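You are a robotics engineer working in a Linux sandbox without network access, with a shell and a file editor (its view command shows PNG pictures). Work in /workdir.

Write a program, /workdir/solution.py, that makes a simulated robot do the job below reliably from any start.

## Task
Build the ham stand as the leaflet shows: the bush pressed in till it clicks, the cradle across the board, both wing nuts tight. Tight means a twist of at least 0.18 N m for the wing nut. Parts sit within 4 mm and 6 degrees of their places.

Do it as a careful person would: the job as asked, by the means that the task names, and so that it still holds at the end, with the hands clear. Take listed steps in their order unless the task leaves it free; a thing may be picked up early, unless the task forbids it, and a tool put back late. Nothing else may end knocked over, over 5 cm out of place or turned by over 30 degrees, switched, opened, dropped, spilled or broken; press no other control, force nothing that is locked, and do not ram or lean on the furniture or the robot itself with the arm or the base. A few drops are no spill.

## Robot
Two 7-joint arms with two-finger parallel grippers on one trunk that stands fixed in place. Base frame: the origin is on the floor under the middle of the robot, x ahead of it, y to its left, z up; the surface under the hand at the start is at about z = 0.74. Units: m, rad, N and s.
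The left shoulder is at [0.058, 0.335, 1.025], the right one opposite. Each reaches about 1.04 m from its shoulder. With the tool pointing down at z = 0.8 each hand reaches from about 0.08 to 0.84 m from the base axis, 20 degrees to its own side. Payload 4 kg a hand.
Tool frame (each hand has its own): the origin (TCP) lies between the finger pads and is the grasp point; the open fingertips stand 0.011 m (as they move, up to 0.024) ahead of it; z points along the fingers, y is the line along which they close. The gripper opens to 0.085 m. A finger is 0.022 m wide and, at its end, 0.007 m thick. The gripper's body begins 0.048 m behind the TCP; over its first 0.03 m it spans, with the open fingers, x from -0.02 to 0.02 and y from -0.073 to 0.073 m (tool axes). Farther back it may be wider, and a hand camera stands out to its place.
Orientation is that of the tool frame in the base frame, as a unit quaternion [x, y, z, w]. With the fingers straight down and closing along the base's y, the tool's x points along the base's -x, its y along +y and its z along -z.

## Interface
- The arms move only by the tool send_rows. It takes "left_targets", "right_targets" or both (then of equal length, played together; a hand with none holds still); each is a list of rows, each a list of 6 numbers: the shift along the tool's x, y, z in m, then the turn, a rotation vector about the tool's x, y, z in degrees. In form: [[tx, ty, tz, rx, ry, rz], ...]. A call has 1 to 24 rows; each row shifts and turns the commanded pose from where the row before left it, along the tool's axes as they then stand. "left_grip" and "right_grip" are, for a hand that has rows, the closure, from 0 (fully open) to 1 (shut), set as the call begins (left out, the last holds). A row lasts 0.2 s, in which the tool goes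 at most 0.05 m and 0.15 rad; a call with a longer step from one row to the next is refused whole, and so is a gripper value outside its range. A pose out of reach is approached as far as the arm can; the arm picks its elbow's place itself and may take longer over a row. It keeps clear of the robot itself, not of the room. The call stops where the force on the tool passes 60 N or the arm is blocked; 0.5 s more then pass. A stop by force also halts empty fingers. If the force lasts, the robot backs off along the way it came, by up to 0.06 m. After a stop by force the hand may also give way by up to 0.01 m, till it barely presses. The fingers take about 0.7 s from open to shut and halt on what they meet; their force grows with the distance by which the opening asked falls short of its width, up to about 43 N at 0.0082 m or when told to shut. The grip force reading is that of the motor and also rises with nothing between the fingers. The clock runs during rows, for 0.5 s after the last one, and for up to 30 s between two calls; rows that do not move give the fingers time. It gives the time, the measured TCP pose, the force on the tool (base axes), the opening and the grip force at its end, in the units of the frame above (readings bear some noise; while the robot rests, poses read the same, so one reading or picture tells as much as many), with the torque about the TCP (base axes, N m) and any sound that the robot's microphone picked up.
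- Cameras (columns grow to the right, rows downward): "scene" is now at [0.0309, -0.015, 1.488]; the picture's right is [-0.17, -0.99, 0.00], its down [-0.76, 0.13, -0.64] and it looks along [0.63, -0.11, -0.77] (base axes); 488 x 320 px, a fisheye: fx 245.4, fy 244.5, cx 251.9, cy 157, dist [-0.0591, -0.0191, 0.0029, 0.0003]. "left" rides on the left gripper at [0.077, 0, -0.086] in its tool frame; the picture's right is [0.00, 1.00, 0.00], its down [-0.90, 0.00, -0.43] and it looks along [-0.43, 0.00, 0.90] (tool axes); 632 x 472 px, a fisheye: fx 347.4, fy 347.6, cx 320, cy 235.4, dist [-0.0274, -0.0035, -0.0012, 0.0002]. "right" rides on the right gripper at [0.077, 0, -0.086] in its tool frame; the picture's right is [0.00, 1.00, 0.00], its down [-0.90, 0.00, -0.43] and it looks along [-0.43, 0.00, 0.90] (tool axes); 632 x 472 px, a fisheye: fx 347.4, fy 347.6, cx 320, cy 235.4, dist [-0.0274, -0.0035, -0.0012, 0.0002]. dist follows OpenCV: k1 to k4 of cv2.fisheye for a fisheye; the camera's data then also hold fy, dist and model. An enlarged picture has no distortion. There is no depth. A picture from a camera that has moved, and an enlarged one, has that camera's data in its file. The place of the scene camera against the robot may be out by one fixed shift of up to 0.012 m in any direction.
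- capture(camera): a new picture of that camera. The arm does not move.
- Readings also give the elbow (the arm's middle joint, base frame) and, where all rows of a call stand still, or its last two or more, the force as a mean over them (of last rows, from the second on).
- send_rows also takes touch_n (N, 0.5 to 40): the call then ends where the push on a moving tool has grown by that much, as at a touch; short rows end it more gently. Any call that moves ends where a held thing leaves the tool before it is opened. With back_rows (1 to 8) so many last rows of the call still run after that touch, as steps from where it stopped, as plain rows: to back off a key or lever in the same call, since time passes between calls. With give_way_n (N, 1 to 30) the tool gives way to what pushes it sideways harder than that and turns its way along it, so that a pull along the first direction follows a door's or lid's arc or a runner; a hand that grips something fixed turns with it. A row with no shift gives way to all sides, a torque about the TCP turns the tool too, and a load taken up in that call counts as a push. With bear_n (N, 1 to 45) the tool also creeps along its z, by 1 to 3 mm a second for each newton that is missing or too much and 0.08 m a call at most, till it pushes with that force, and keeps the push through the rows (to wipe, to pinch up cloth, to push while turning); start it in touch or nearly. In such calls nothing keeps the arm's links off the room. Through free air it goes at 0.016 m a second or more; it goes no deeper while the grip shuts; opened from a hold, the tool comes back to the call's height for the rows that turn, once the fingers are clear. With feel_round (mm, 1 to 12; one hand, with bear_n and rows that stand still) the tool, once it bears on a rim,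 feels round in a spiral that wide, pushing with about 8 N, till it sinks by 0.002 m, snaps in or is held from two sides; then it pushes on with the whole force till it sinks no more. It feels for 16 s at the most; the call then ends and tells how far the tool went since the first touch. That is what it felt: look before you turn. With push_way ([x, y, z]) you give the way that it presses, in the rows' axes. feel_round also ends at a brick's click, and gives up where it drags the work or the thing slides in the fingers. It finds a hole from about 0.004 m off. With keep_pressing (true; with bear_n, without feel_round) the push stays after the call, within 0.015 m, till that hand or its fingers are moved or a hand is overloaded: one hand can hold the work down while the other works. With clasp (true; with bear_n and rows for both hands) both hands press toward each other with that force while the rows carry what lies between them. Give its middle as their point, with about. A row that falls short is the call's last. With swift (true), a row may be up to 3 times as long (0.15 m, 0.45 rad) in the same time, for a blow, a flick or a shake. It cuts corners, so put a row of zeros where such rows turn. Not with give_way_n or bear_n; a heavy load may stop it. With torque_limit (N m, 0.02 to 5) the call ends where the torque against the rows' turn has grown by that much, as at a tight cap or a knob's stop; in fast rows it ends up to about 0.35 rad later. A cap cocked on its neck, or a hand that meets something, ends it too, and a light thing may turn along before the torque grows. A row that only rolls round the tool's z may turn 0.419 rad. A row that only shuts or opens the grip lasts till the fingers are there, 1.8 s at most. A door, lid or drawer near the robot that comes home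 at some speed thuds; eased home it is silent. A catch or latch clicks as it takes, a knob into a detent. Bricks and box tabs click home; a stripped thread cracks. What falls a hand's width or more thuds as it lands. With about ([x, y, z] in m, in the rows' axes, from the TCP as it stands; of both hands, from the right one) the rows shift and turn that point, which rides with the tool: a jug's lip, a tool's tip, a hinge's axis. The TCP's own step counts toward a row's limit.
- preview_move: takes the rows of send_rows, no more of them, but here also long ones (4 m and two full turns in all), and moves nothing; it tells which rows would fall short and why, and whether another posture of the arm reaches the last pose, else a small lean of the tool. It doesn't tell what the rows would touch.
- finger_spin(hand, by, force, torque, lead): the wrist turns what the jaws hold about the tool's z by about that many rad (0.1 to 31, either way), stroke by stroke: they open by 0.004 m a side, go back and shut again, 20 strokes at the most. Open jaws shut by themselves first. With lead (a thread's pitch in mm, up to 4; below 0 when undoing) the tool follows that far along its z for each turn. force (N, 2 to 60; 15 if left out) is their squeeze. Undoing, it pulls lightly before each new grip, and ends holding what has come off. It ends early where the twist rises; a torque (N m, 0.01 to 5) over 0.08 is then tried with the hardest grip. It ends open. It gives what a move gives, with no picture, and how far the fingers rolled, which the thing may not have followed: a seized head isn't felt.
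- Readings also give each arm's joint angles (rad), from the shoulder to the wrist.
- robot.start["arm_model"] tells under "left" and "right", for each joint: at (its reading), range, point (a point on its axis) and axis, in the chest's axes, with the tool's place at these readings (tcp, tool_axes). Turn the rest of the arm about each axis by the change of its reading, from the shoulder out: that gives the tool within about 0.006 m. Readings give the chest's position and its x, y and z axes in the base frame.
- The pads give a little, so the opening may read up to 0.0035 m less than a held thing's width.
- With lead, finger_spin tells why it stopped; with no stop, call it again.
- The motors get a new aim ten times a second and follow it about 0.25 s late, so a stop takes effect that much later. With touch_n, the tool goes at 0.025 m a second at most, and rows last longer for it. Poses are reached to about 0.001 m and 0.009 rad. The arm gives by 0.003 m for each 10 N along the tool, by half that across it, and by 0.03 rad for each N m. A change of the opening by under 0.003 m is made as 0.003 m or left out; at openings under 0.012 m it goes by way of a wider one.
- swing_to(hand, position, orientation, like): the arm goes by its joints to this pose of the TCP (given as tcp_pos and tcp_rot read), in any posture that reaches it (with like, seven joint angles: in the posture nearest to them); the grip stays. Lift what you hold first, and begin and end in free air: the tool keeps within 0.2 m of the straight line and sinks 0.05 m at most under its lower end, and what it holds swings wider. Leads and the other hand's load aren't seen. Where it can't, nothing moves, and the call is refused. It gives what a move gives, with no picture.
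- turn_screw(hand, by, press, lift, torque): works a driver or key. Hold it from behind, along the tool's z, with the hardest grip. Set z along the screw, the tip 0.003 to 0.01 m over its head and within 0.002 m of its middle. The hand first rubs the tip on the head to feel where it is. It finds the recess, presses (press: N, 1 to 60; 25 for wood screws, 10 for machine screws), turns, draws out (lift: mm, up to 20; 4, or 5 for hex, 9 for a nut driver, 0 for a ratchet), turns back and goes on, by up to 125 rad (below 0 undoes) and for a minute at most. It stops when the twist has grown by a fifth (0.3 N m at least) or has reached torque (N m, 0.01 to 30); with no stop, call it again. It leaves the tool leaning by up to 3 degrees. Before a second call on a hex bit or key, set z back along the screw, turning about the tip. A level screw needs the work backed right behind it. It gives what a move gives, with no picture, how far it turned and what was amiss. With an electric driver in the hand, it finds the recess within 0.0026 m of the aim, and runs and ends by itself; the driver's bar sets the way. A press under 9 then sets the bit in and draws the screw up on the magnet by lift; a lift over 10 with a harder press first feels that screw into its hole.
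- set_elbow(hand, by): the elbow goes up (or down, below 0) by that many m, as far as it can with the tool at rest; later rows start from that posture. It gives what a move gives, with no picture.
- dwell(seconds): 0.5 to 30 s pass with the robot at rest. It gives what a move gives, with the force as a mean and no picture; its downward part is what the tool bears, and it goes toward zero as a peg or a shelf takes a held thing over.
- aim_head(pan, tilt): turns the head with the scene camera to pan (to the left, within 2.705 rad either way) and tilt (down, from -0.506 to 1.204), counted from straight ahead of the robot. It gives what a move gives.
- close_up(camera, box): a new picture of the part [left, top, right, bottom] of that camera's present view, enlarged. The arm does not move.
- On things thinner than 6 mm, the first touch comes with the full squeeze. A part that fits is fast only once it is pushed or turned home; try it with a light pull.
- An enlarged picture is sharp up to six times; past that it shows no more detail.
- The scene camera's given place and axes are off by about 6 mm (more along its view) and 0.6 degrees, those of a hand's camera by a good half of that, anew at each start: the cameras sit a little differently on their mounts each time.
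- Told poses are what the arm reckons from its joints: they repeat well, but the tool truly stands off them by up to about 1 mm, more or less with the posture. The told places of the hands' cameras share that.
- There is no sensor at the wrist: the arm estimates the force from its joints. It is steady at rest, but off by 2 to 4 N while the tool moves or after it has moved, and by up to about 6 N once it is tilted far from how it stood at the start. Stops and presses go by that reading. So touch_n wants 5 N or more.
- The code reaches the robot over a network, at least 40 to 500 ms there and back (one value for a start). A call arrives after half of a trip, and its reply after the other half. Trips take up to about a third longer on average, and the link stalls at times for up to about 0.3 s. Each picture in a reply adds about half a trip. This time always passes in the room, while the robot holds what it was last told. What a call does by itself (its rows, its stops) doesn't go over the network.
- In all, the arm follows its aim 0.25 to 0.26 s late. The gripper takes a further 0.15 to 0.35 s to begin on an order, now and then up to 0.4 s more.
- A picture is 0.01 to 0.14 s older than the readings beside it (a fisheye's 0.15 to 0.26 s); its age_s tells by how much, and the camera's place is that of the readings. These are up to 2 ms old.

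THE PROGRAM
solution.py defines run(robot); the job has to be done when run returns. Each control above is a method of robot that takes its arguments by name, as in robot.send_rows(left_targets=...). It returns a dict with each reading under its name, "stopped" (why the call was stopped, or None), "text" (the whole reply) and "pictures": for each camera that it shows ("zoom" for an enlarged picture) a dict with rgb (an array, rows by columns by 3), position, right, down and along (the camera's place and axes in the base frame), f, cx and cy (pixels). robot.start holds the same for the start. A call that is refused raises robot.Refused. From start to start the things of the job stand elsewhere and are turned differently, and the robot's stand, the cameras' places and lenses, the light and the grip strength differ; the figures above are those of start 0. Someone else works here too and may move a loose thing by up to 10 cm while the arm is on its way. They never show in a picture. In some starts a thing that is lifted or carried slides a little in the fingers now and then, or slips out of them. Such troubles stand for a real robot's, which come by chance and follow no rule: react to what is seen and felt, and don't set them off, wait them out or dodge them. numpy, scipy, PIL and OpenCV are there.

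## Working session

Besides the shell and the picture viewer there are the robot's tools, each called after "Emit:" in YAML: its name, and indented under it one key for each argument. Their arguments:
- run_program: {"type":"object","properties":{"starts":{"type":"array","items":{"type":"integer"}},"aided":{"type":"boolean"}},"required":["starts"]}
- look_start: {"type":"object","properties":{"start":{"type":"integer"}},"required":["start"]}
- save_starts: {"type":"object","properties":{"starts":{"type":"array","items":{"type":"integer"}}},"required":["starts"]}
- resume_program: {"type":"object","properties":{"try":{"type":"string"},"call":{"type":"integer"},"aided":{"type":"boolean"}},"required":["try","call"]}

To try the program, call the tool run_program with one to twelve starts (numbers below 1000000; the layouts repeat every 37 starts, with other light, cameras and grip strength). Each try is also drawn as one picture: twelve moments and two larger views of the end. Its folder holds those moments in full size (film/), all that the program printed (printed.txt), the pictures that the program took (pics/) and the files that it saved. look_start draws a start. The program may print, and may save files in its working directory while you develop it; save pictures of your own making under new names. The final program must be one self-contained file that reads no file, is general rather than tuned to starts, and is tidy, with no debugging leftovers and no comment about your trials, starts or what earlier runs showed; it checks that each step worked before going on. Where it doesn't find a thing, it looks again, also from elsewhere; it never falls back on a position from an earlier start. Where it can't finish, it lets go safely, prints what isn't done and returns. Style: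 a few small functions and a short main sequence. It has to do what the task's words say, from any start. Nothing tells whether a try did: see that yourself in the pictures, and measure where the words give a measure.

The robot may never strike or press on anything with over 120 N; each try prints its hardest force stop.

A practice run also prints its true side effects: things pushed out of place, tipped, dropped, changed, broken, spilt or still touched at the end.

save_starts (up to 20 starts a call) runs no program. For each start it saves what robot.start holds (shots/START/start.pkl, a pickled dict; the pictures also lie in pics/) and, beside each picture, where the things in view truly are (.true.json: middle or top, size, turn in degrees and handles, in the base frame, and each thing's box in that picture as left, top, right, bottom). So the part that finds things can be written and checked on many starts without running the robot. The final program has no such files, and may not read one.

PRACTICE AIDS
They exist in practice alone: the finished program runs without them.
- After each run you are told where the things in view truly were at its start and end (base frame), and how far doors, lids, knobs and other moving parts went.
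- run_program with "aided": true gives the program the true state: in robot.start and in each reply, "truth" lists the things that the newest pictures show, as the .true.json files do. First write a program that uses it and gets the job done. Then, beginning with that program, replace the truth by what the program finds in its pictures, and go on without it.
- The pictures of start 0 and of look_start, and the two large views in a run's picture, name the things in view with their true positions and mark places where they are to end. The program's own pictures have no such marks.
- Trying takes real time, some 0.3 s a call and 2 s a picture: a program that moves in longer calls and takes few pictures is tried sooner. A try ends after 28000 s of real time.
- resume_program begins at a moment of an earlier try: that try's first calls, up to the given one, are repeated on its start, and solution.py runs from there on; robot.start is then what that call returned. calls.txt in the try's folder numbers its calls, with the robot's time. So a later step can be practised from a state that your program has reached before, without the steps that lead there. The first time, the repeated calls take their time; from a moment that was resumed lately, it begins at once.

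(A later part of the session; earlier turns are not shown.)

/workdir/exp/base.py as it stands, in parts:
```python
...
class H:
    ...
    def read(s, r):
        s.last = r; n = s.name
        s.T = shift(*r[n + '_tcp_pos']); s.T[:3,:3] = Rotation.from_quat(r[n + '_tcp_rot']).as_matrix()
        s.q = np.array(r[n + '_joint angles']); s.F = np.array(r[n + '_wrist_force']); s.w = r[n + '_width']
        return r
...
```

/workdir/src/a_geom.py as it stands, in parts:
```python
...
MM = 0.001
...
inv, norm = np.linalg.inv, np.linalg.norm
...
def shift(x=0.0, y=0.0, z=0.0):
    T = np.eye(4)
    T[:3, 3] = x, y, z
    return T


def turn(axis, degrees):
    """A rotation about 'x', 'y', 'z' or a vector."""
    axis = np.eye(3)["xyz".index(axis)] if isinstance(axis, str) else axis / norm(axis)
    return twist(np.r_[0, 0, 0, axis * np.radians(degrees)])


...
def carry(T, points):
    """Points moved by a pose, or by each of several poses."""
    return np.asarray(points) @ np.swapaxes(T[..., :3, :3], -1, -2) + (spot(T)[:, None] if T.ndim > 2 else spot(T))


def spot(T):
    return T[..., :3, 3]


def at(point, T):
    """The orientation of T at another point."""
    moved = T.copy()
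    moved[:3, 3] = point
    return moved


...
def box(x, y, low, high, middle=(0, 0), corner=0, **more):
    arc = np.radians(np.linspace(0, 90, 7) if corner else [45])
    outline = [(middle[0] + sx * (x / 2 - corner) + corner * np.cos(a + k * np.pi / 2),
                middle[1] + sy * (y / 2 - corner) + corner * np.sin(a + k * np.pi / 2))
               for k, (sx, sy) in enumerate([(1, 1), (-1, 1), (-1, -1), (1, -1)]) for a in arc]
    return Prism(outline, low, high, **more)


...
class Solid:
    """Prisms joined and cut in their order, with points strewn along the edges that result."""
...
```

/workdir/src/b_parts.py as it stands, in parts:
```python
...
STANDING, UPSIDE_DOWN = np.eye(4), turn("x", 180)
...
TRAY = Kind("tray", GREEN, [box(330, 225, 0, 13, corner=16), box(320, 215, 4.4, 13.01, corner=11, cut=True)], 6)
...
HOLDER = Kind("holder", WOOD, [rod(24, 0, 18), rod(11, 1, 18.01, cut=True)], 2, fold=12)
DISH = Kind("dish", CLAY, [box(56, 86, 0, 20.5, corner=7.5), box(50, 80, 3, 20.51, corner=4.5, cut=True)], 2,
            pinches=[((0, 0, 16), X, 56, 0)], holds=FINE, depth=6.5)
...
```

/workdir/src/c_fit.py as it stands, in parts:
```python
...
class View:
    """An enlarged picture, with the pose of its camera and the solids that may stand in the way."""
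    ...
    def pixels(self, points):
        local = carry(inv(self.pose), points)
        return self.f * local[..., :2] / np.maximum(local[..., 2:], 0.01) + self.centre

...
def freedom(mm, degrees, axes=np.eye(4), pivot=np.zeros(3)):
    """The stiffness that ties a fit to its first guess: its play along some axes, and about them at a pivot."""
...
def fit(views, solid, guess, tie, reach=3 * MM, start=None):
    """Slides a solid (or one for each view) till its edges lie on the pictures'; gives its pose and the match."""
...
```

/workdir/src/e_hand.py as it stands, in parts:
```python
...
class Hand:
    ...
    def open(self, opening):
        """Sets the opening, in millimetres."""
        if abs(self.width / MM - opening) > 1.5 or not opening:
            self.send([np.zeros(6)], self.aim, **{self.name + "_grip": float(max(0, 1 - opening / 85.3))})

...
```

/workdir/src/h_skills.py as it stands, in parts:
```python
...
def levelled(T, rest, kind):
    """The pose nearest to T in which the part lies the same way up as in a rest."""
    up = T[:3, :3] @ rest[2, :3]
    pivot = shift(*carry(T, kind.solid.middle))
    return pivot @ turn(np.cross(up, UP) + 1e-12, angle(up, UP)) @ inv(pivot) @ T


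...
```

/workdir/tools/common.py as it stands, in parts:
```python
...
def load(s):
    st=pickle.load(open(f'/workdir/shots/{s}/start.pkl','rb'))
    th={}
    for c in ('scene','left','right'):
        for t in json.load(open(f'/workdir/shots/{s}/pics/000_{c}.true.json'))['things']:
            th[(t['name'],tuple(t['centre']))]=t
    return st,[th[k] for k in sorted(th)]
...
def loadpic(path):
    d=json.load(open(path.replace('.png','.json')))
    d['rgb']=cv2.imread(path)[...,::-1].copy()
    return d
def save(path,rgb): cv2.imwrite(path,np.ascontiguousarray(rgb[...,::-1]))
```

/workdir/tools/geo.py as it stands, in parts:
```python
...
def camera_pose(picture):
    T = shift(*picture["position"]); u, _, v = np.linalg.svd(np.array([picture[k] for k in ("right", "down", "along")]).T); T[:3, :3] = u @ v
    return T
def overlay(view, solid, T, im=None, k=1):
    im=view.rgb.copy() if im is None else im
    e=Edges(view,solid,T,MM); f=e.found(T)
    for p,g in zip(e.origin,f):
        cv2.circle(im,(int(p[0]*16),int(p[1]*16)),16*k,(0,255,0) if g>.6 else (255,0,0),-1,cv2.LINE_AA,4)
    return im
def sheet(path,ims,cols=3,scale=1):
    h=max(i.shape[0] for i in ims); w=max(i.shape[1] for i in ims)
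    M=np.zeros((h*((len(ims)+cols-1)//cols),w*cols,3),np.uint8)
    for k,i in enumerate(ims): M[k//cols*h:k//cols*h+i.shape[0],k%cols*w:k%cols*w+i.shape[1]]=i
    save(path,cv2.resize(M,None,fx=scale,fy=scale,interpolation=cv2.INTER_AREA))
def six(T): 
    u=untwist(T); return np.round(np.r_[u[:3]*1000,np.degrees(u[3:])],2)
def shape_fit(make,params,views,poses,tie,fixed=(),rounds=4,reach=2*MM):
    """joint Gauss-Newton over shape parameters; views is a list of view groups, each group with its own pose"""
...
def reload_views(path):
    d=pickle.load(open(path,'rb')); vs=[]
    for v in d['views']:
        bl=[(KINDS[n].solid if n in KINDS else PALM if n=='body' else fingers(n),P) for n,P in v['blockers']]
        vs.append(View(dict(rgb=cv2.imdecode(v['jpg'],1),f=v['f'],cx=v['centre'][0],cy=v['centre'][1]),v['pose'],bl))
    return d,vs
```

View /workdir/view/a.png

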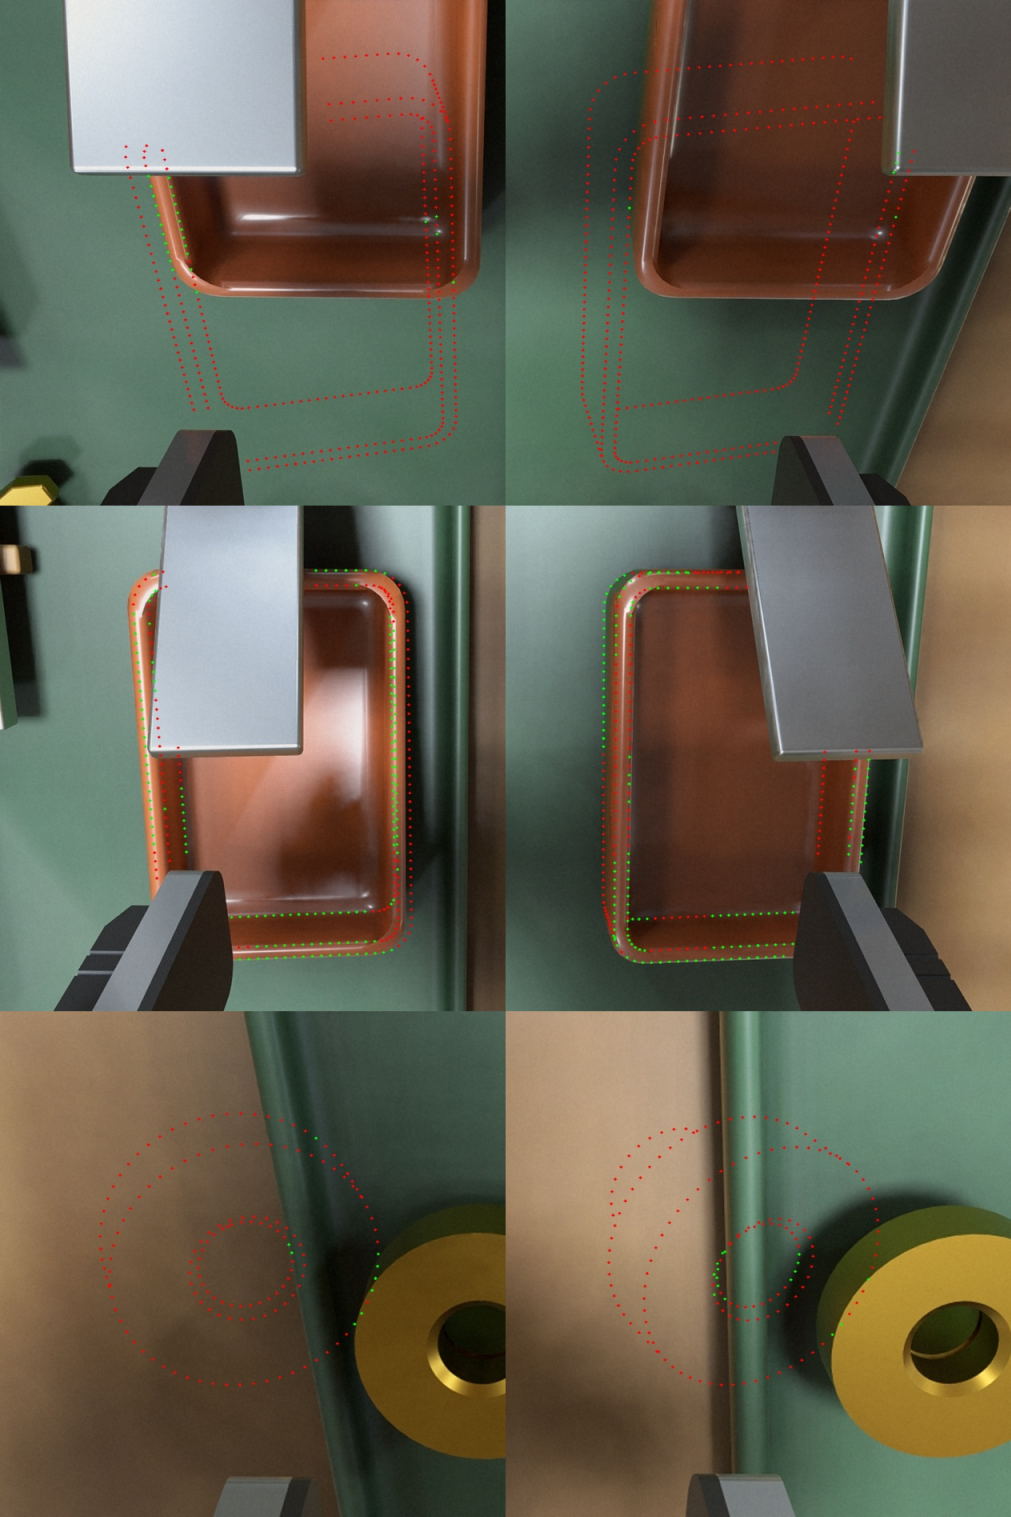

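```bash
cd /workdir && python3 - <<'E'
exec(open('tools/geo.py').read())
import json
ims=[]
d16,v16=reload_views('runs/011_start3/v016.pkl')
T0=d16['T']; print(six(T0))
for n in sorted(glob.glob('runs/011_start3/pics/*_zoom.json')):
    j=json.load(open(n)); 
    if j['position'][1]<-0.15 and j['position'][2]>1.0 and j['position'][0]>0.3:
        print(n, np.round(j['position'],3), round(j['f']))
E
```

```text
[ 639.98 -326.34  736.78    0.06    0.02   -0.15]
runs/011_start3/pics/013_zoom.json [ 0.343 -0.43   1.171] 1070
runs/011_start3/pics/017_zoom.json [ 0.343 -0.43   1.171] 486
runs/011_start3/pics/064_zoom.json [ 0.64  -0.332  1.07 ] 407
runs/011_start3/pics/067_zoom.json [ 0.64  -0.332  1.07 ] 903
runs/011_start3/pics/069_zoom.json [ 0.64  -0.332  1.07 ] 1298
runs/011_start3/pics/071_zoom.json [ 0.64  -0.332  1.07 ] 1251
runs/011_start3/pics/074_zoom.json [ 0.64  -0.332  1.07 ] 1461
runs/011_start3/pics/076_zoom.json [ 0.64  -0.332  1.07 ] 1409
runs/011_start3/pics/078_zoom.json [ 0.64  -0.332  1.07 ] 1678
runs/011_start3/pics/081_zoom.json [ 0.64  -0.332  1.07 ] 1755
runs/011_start3/pics/083_zoom.json [ 0.64  -0.332  1.07 ] 1651
runs/011_start3/pics/097_zoom.json [ 0.601 -0.383  1.07 ] 352
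runs/011_start3/pics/099_zoom.json [ 0.601 -0.383  1.07 ] 1402
runs/011_start3/pics/154_zoom.json [ 0.497 -0.363  1.071] 407
runs/011_start3/pics/156_zoom.json [ 0.497 -0.363  1.071] 1935
```

```bash
cd /workdir && python3 - <<'E'
exec(open('tools/geo.py').read())
import json
ims=[]
d16,v16=reload_views('runs/011_start3/v016.pkl')
T0=d16['T']
for n in ('064','097','154'):
    p=loadpic('runs/011_start3/pics/%s_zoom.png'%n)
    v=View(p,camera_pose(p))
    ims.append(overlay(v,TRAY.solid,T0))
sheet('view/a.png',ims,3,0.9)
E
```

```text
(no output)
```

View /workdir/view/a.png

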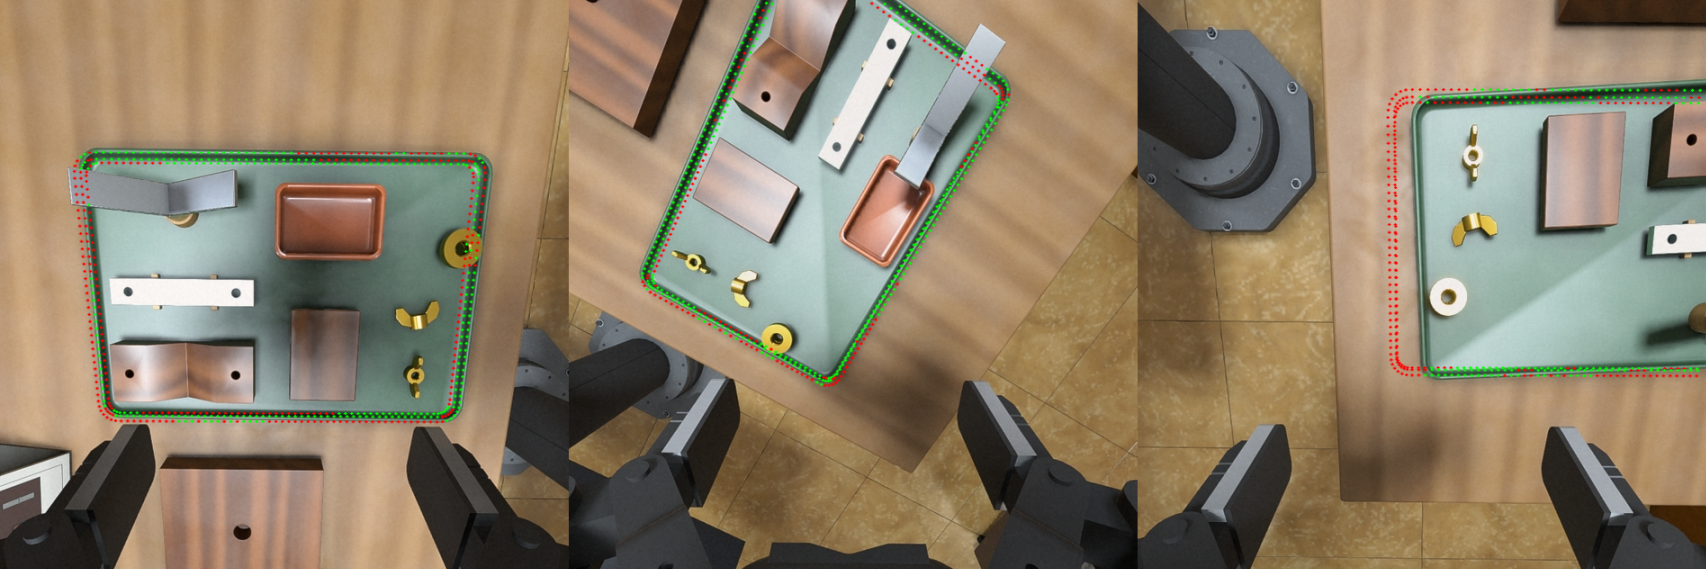

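```bash
cd /workdir && python3 - <<'E'
import json,glob
seen=set()
for f in glob.glob('shots/3/pics/*.true.json'):
    d=json.load(open(f))
    for t in (d if isinstance(d,list) else d.get('things',d)):
        if t['name'] not in seen or 'nut' in t['name']:
            seen.add(t['name']); print({k:v for k,v in t.items() if k!='box'})
E
cat tools/truth.py; cat tools/common.py; ls runs/004_start3/pics | tr '\n' ' ' | cut -c1-1500
```

```text
{'name': 'ham stand board', 'centre': [0.675, 0.02, 0.753], 'size': [0.38, 0.15, 0.027], 'yaw': -90.0, 'tilt': 0, 'foot_top_z': [0.74, 0.767]}
{'name': 'upright', 'centre': [0.626, 0.418, 0.752], 'size': [0.056, 0.016, 0.232], 'yaw': -93.0, 'tilt': 90, 'foot_top_z': [0.744, 0.76]}
{'name': 'spacer sleeve', 'centre': [0.554, 0.273, 0.759], 'size': [0.015, 0.015, 0.03], 'yaw': -93.0, 'tilt': 0, 'foot_top_z': [0.744, 0.774]}
{'name': 'brace panel', 'centre': [0.603, -0.275, 0.758], 'size': [0.012, 0.079, 0.058], 'yaw': 116.0, 'tilt': 90, 'foot_top_z': [0.752, 0.764]}
{'name': 'hoof saddle', 'centre': [0.723, -0.259, 0.757], 'size': [0.05, 0.12, 0.026], 'yaw': -90.0, 'tilt': 0, 'foot_top_z': [0.744, 0.77]}
{'name': 'clamp bar', 'centre': [0.723, -0.327, 0.756], 'size': [0.022, 0.12, 0.008], 'yaw': -90.0, 'tilt': 0, 'foot_top_z': [0.752, 0.76]}
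{'name': 'hip cradle', 'centre': [0.723, -0.393, 0.783], 'size': [0.022, 0.108, 0.076], 'yaw': -90.0, 'tilt': 0, 'foot_top_z': [0.745, 0.821]}
{'name': 'drip dish', 'centre': [0.603, -0.383, 0.754], 'size': [0.086, 0.056, 0.021], 'yaw': 0.0, 'tilt': 0, 'foot_top_z': [0.744, 0.765]}
{'name': 'wing nut', 'centre': [0.52, -0.256, 0.754], 'size': [0.038, 0.015, 0.02], 'yaw': -90.0, 'tilt': 0, 'foot_top_z': [0.744, 0.764]}
{'name': 'wing nut', 'centre': [0.522, -0.309, 0.751], 'size': [0.038, 0.015, 0.02], 'yaw': 12.0, 'tilt': 90, 'foot_top_z': [0.744, 0.759]}
{'name': 'swivel bush', 'centre': [0.497, -0.363, 0.755], 'size': [0.03, 0.03, 0.023], 'yaw': 63.0, 'tilt': 0, 'foot_top_z': [0.744, 0.767]}
{'name': 'green spares tray', 'centre': [0.638, -0.325, 0.751], 'size': [0.225, 0.33, 0.022], 'yaw': -90.0, 'tilt': 0, 'foot_top_z': [0.74, 0.762]}
{'name': 'green parts tray', 'centre': [0.628, 0.354, 0.746], 'size': [0.225, 0.33, 0.013], 'yaw': -93.0, 'tilt': 0, 'foot_top_z': [0.74, 0.753]}
{'name': 'ham stand leaflet', 'centre': [0.96, 0.025, 0.873], 'size': [0.42, 0.193, 0.265], 'yaw': -96.0, 'tilt': 0, 'foot_top_z': [0.74, 1.005]}
{'name': 'wing nut', 'centre': [0.52, -0.256, 0.754], 'size': [0.038, 0.015, 0.02], 'yaw': -90.0, 'tilt': 0, 'foot_top_z': [0.744, 0.764]}
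{'name': 'wing nut', 'centre': [0.522, -0.309, 0.751], 'size': [0.038, 0.015, 0.02], 'yaw': 12.0, 'tilt': 90, 'foot_top_z': [0.744, 0.759]}
{'name': 'wing nut', 'centre': [0.52, -0.256, 0.754], 'size': [0.038, 0.015, 0.02], 'yaw': -90.0, 'tilt': 0, 'foot_top_z': [0.744, 0.764]}
{'name': 'wing nut', 'centre': [0.522, -0.309, 0.751], 'size': [0.038, 0.015, 0.02], 'yaw': 12.0, 'tilt': 90, 'foot_top_z': [0.744, 0.759]}
def truth_things(ts):
    """dev: poses from truth entries"""
    out=[]
    for t in ts:
        n=t['name']; c=np.array(t['centre']); R=turn('z',t['yaw']); lo,hi=t['foot_top_z']; tilt=t['tilt']
        def mid(kind,R): return shift(*c)@R@shift(*-kind.solid.middle)
        if n=='ham stand board': out.append((BOARD,shift(c[0],c[1],0.767)@turn('z',t['yaw']+90)))
        elif 'tray' in n: out.append((TRAY,shift(c[0],c[1],0.74)@turn('z',t['yaw']+90)))
        elif n=='upright': out.append((UPRIGHT,mid(UPRIGHT,turn('z',t['yaw']-90)@ON_BACK)))
        elif n=='spacer sleeve': out.append((SLEEVE,mid(SLEEVE,R)))
        elif n=='brace panel': out.append((BRACE,mid(BRACE,turn('z',90)@ON_SIDE)))
        elif n=='hoof saddle': out.append((SADDLE,mid(SADDLE,turn('z',t['yaw']+90))))
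        elif n=='clamp bar': out.append((BAR,mid(BAR,turn('z',t['yaw']+90))))
        elif n=='hip cradle': out.append((CRADLE,mid(CRADLE,turn('z',t['yaw']+90)@(ON_SIDE if tilt>45 else STANDING))))
        elif n=='drip dish': out.append((DISH,mid(DISH,turn('z',t['yaw']+90))))
        elif n=='swivel bush': out.append((BUSH,mid(BUSH,R)))
        elif n=='wing nut': out.append((NUT,mid(NUT,R@(ON_SIDE if tilt>45 else STANDING))))
    return out
import pickle, json, numpy as np, cv2
def load(s):
    st=pickle.load(open(f'/workdir/shots/{s}/start.pkl','rb'))
    th={}
    for c in ('scene','left','right'):
        for t in json.load(open(f'/workdir/shots/{s}/pics/000_{c}.true.json'))['things']:
            th[(t['name'],tuple(t['centre']))]=t
    return st,[th[k] for k in sorted(th)]
def project(pic,P):
    P=np.asarray(P,float); d=P-np.asarray(pic['position'])
    x=d@np.asarray(pic['right']); y=d@np.asarray(pic['down']); z=d@np.asarray(pic['along'])
    if pic.get('model')=='fisheye':
        r=np.hypot(x,y); th=np.arctan2(r,z); k=pic['dist']
        td=th*(1+k[0]*th**2+k[1]*th**4+k[2]*th**6+k[3]*th**8)
        s=td/np.maximum(r,1e-9)
        return np.stack([pic['f']*x*s+pic['cx'],pic.get('fy',pic['f'])*y*s+pic['cy']],-1)
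    return np.stack([pic['f']*x/z+pic['cx'],pic.get('fy',pic['f'])*y/z+pic['cy']],-1)
def ortho(pic,c,z,half=(0.2,0.15),res=0.001):
    xs=c[0]+half[0]-np.arange(int(2*half[0]/res))*res
    ys=c[1]+half[1]-np.arange(int(2*half[1]/res))*res
    X,Y=np.meshgrid(xs,ys,indexing='ij')
    uv=project(pic,np.stack([X,Y,np.full_like(X,z)],-1)).astype(np.float32)
    return cv2.remap(np.ascontiguousarray(pic['rgb']),uv[...,0],uv[...,1],cv2.INTER_CUBIC)
def loadpic(path):
    d=json.load(open(path.replace('.png','.json')))
    d['rgb']=cv2.imread(path)[...,::-1].copy()
    return d
def save(path,rgb): cv2.imwrite(path,np.ascontiguousarray(rgb[...,::-1]))
000_left.json 000_left.png 000_right.json 000_right.png 000_scene.json 000_scene.png 002_zoom.json 002_zoom.png 005_zoom.json 005_zoom.png 009_zoom.json 009_zoom.png 011_zoom.json 011_zoom.png 014_zoom.json 014_zoom.png 016_zoom.json 016_zoom.png 019_zoom.json 019_zoom.png 021_zoom.json 021_zoom.png 024_zoom.json 024_zoom.png 026_zoom.json 026_zoom.png 029_zoom.json 029_zoom.png 033_zoom.json 033_zoom.png 035_zoom.json 035_zoom.png 037_zoom.json 037_zoom.png 040_zoom.json 040_zoom.png 042_zoom.json 042_zoom.png 045_zoom.json 045_zoom.png 047_zoom.json 047_zoom.png 050_zoom.json 050_zoom.png 052_zoom.json 052_zoom.png 055_zoom.json 055_zoom.png 057_zoom.json 057_zoom.png 060_zoom.json 060_zoom.png 062_zoom.json 062_zoom.png 065_zoom.json 065_zoom.png 067_zoom.json 067_zoom.png 070_zoom.json 070_zoom.png 072_zoom.json 072_zoom.png 
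```

```bash
cd /workdir && python3 - <<'E'
exec(open('tools/geo.py').read())
fs=sorted(glob.glob('runs/004_start3/pics/*_zoom.png'))
ims=[]
for f in fs:
    im=cv2.resize(loadpic(f)['rgb'],(300,224)).copy(); cv2.putText(im,f.split('/')[-1][:3],(3,16),0,0.6,(255,255,0),2); ims.append(im)
sheet('view/a.png',ims,6)
E
```

```text
(no output)
```

View /workdir/view/a.png

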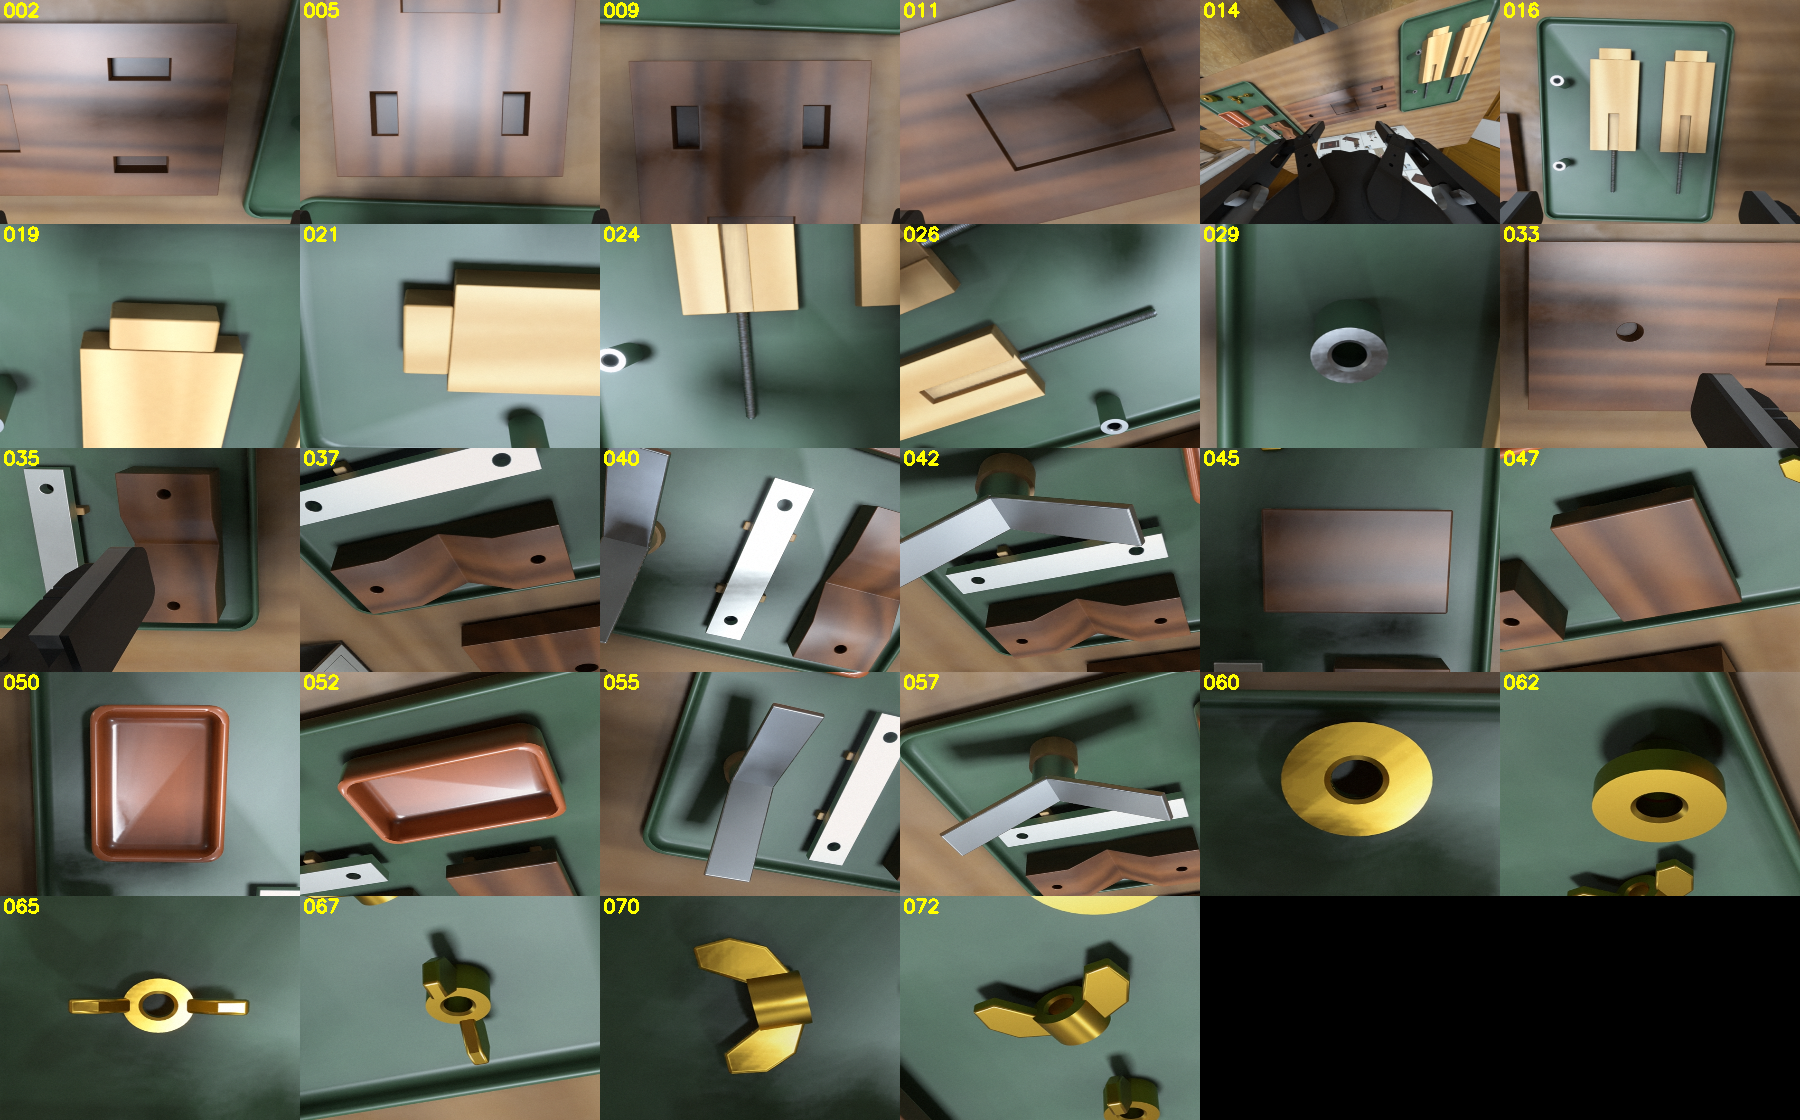

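```bash
cd /workdir && cat > /tmp/t.py <<'E'
exec(open('tools/geo.py').read())
def V(n,run='004_start3'):
    p=loadpic('runs/%s/pics/%s_zoom.png'%(run,n)); return View(p,camera_pose(p))
def make(x=56,y=86,c=7.5,h=20.2,ix=50,iy=80,ic=4.5,low=17,bx=54,by=84):
    return Solid([box(bx,by,0,low+.01,corner=c-1),box(x,y,low,h,corner=c),box(ix,iy,h-0.4,h+0.01,corner=ic,cut=True)],2)
d30,v30=reload_views('runs/011_start3/v030.pkl')
d28,v28=reload_views('runs/011_start3/v028.pkl')
T1=shift(.603,-.383,.744)@turn('z',90)
T3=at([.675,.0295,.7605],d30['T'])
ims=shape_fit(make,dict(x=56,y=86,c=7.5,h=20.2,ix=50,iy=80,ic=4.5,low=17,bx=54,by=84),[[V('050'),V('052')],v30],[T1,T3],freedom((3,3,1),(0.3,0.3,2)),rounds=5)
sheet('view/a.png',ims,2,1.2)
E
python3 /tmp/t.py
```

```text
{'x': '57.08±0.06', 'y': '86.73±0.11', 'c': '8.78±0.23', 'h': '18.01±0.19', 'ix': '51.75±0.07', 'iy': '81.84±0.09', 'ic': '9.05±0.20', 'low': '16.26±0.27', 'bx': '56.12±0.13', 'by': '84.40±0.23'}
   match 0.70 d [-1.6  0.7 -1.5] [-0.59 -0.25 -0.77]
   match 0.92 d [-0.3 -0.2  2.3] [ 0.27 -0.16  0.19]
```

View /workdir/view/a.png

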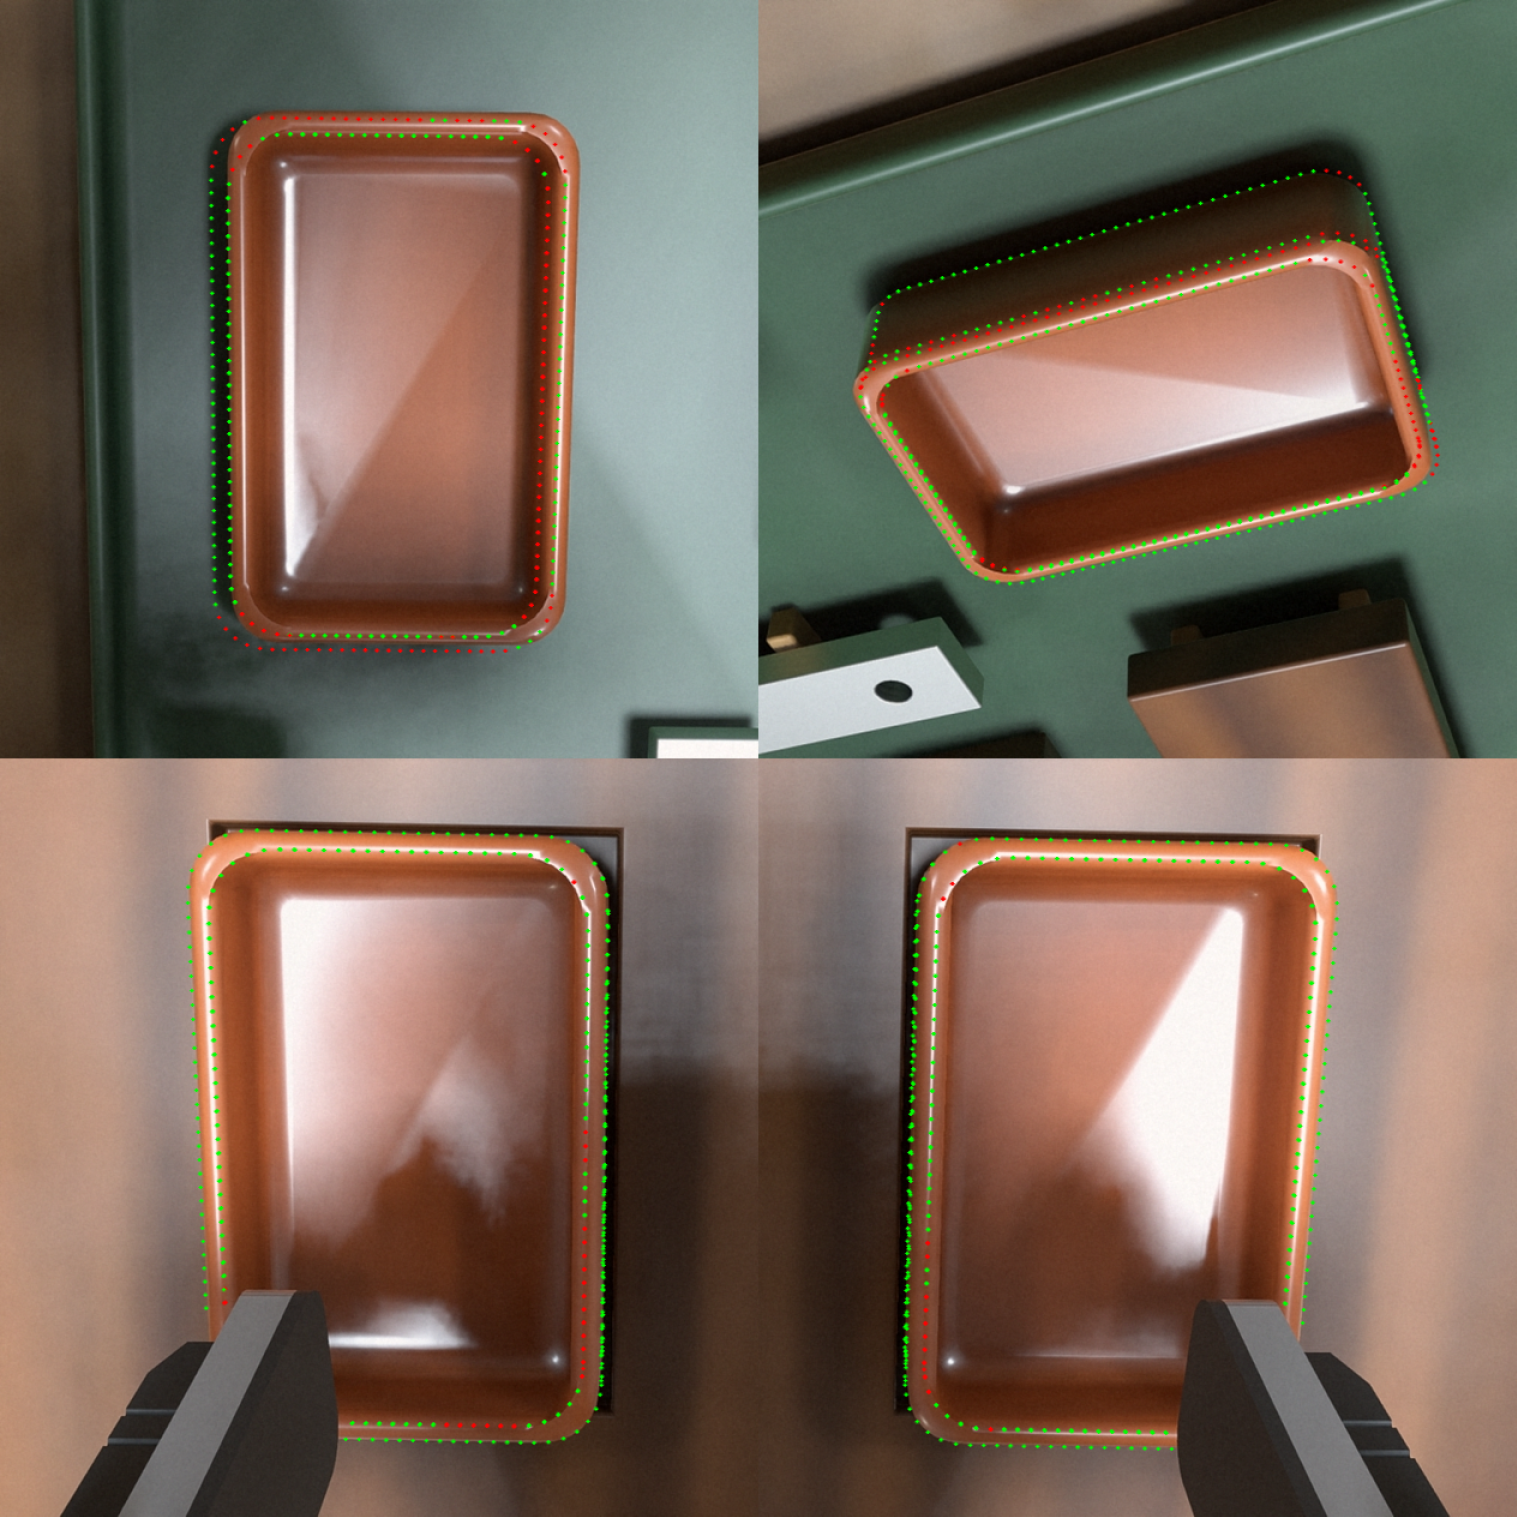

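```bash
cd /workdir && python3 - <<'E'
import re
s=open('src/b_parts.py').read()
s=s.replace('[box(56, 86, 0, 20.5, corner=7.5), box(50, 80, 3, 20.51, corner=4.5, cut=True)]','[box(56.4, 86.4, 0, 20.3, corner=8), box(51.2, 81.3, 20, 20.31, corner=8, cut=True)]')
open('src/b_parts.py','w').write(s)
E
cat > /tmp/t.py <<'E'
exec(open('tools/geo.py').read())
for n,T in ((20,shift(.603,-.383,.744)),(26,shift(.652,-.3945,.744)),(27,shift(.652,-.3945,.744)),(28,None),(30,shift(.675,.0295,.7605))):
    d,vs=reload_views('runs/011_start3/v%03d.pkl'%n)
    g=d['T'] if T is None else at(spot(T),levelled(d['T'],STANDING,DISH))
    R,m=fit(vs,DISH.solid,g,freedom(4,4),4*MM); print(n,round(m,2),six(R))
def make(x=330,y=225,c=16,h=12.5,ix=322,iy=217,ic=12,fx=310,fy=205):
    return Solid([box(x,y,h-1,h,corner=c),box(ix,iy,h-1.1,h+0.01,corner=ic,cut=True),box(fx,fy,3.9,4,corner=6)],6)
d5,v5=reload_views('runs/011_start3/v005.pkl');d16,v16=reload_views('runs/011_start3/v016.pkl')
ims=[]
for vs,T in ((v5,shift(.628,.354,.74)@turn('z',-3)),(v16,shift(.638,-.325,.74))):
    v=vs[0]; im=cv2.resize(v.rgb,None,fx=3,fy=3,interpolation=cv2.INTER_CUBIC)
    for S,col in ((Solid([box(330,225,12.9,13,corner=16)],6),(255,0,0)),(Solid([box(330,225,0,0.1,corner=16)],6),(0,0,255)),(Solid([box(316,211,3.9,4,corner=8)],6),(255,255,0))):
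        for p in (v.pixels(carry(T,S.points))+.5)*3-.5: cv2.circle(im,(int(p[0]*16),int(p[1]*16)),20,col,-1,cv2.LINE_AA,4)
    ims.append(im)
save('view/a.png',ims[1][450:1450,150:1750])
E
python3 /tmp/t.py
```

```text
20 0.83 [ 602.54 -383.85  742.27   -4.3     2.34   89.99]
26 0.93 [ 653.26 -393.27  742.98    1.03    2.19   89.22]
27 0.64 [ 651.9  -394.42  743.98   -2.78   -0.55   91.25]
28 0.8 [678.31  23.49 789.99   0.46   3.19 179.87]
30 0.85 [674.69  29.35 761.23   0.15   0.02  -0.07]
```

View /workdir/view/a.png

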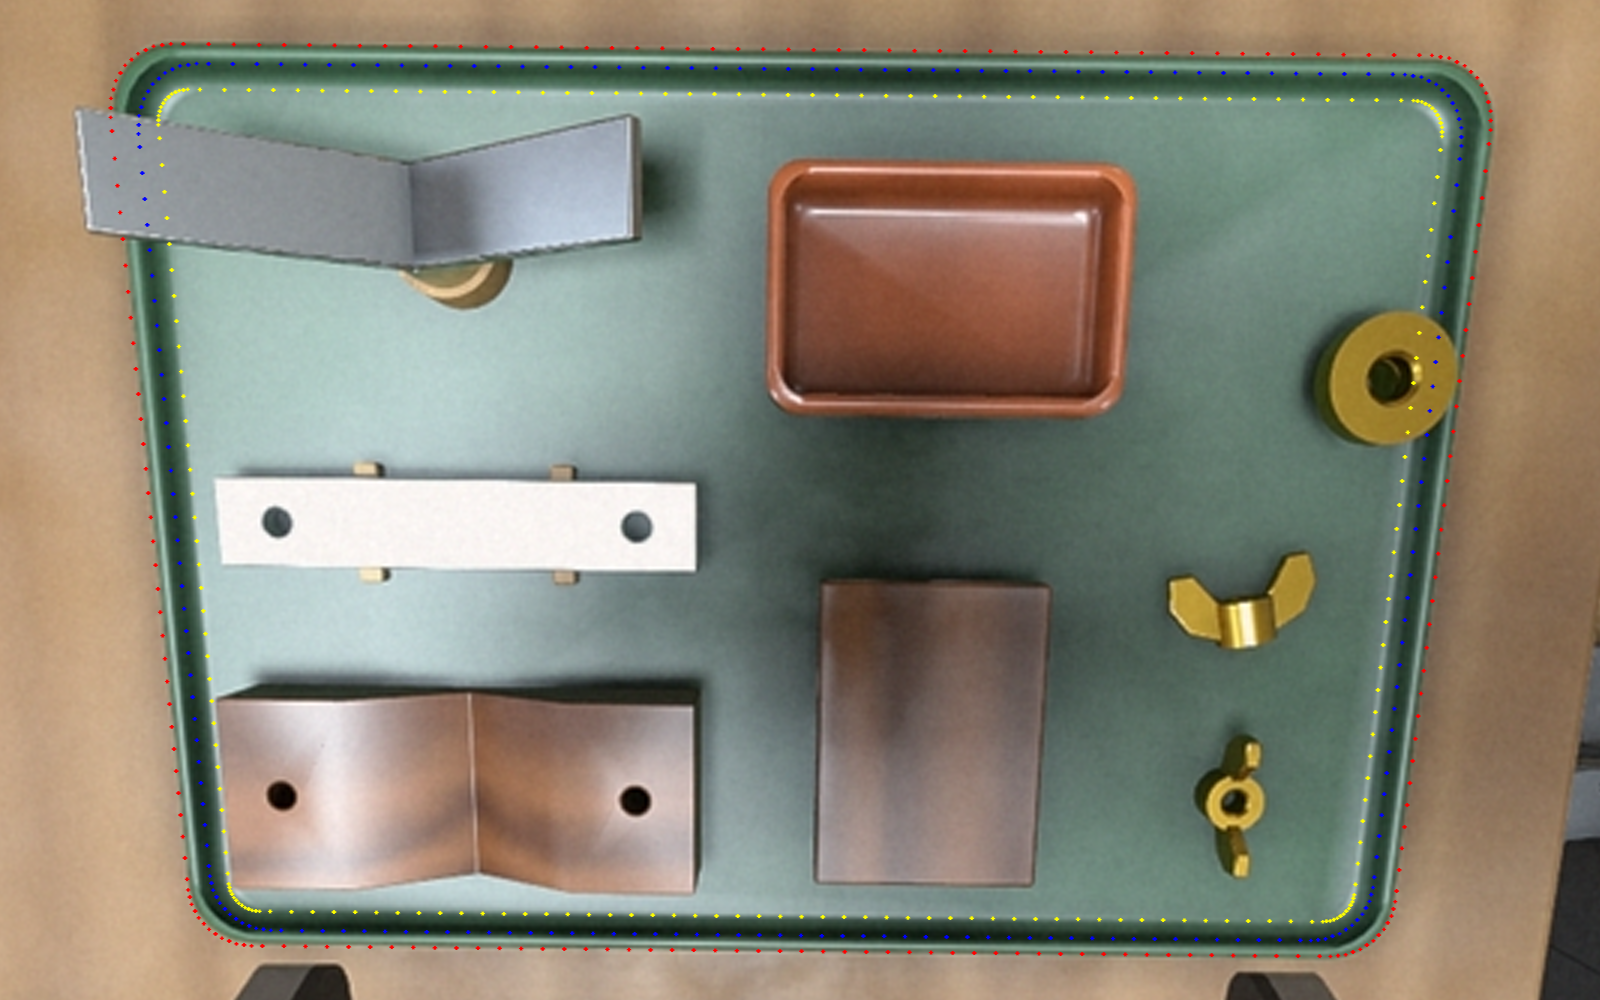

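```bash
cd /workdir && cat > /tmp/t.py <<'E'
exec(open('tools/geo.py').read())
d5,v5=reload_views('runs/011_start3/v005.pkl');d16,v16=reload_views('runs/011_start3/v016.pkl')
def make(x=329.5,y=224.5,h=12,ix=323,iy=218,t=0.975):
    return Solid([box(x,y,0,h,corner=16),box(ix,iy,h+.01,4,corner=13,cut=True,taper=t)],6)
Ts=[shift(.628,.354,.74)@turn('z',-3),shift(.638,-.325,.74)]
ims=shape_fit(make,dict(x=329.5,y=224.5,h=12,ix=323,iy=218,t=.975),[v5,v16],Ts,freedom((3,3,0.01),(0.002,0.002,1)),fixed=('h','t'),rounds=5)
for S in (make(),make(t=.97),make(t=.98)):
  for vs,T in zip((v5,v16),Ts):
    for d in ((0,0),(5,3),(-3,-6)):
        g=shift(d[0]*MM,d[1]*MM)@T
        R,m=fit(vs,S,g,freedom((12,12,0.01),(0.002,0.002,2)),6*MM); print(round(m,2),six(inv(T)@R),end=' ')
    print()
E
python3 /tmp/t.py
```

```text
{'x': '325.01±2.00', 'y': '218.73±0.07', 'ix': '327.25±0.09', 'iy': '218.63±0.05'}
   match 0.98 d [-0.7  0.3  0. ] [0.   0.   0.27]
   match 0.97 d [-0.3  0.1 -0. ] [-0.    0.   -0.21]
0.61 [-0.57  0.73 -0.   -0.    0.    0.35] 0.6 [-0.48  0.73 -0.   -0.    0.    0.34] 0.61 [-0.65  0.73 -0.   -0.   -0.    0.35] 
0.73 [-0.46 -0.49  0.   -0.    0.   -0.22] 0.72 [-0.45 -0.49  0.   -0.    0.   -0.22] 0.75 [-0.47 -0.47  0.   -0.    0.   -0.23] 
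0.57 [-0.69  0.64 -0.   -0.   -0.    0.37] 0.57 [-0.32  0.63 -0.   -0.   -0.    0.38] 0.57 [-1.07  0.64 -0.   -0.   -0.    0.35] 
0.71 [ 0.24 -0.53  0.   -0.    0.   -0.22] 0.7 [ 0.39 -0.54  0.   -0.    0.   -0.21] 0.72 [ 0.24 -0.52  0.   -0.    0.   -0.22] 
0.67 [-0.53  0.78 -0.    0.    0.    0.3 ] 0.66 [-0.47  0.79 -0.    0.    0.    0.3 ] 0.67 [-0.54  0.78 -0.    0.    0.    0.29] 
0.78 [-0.57 -0.46 -0.   -0.    0.   -0.22] 0.77 [-0.57 -0.46 -0.   -0.    0.   -0.22] 0.8 [-0.57 -0.44 -0.   -0.    0.   -0.23] 
```

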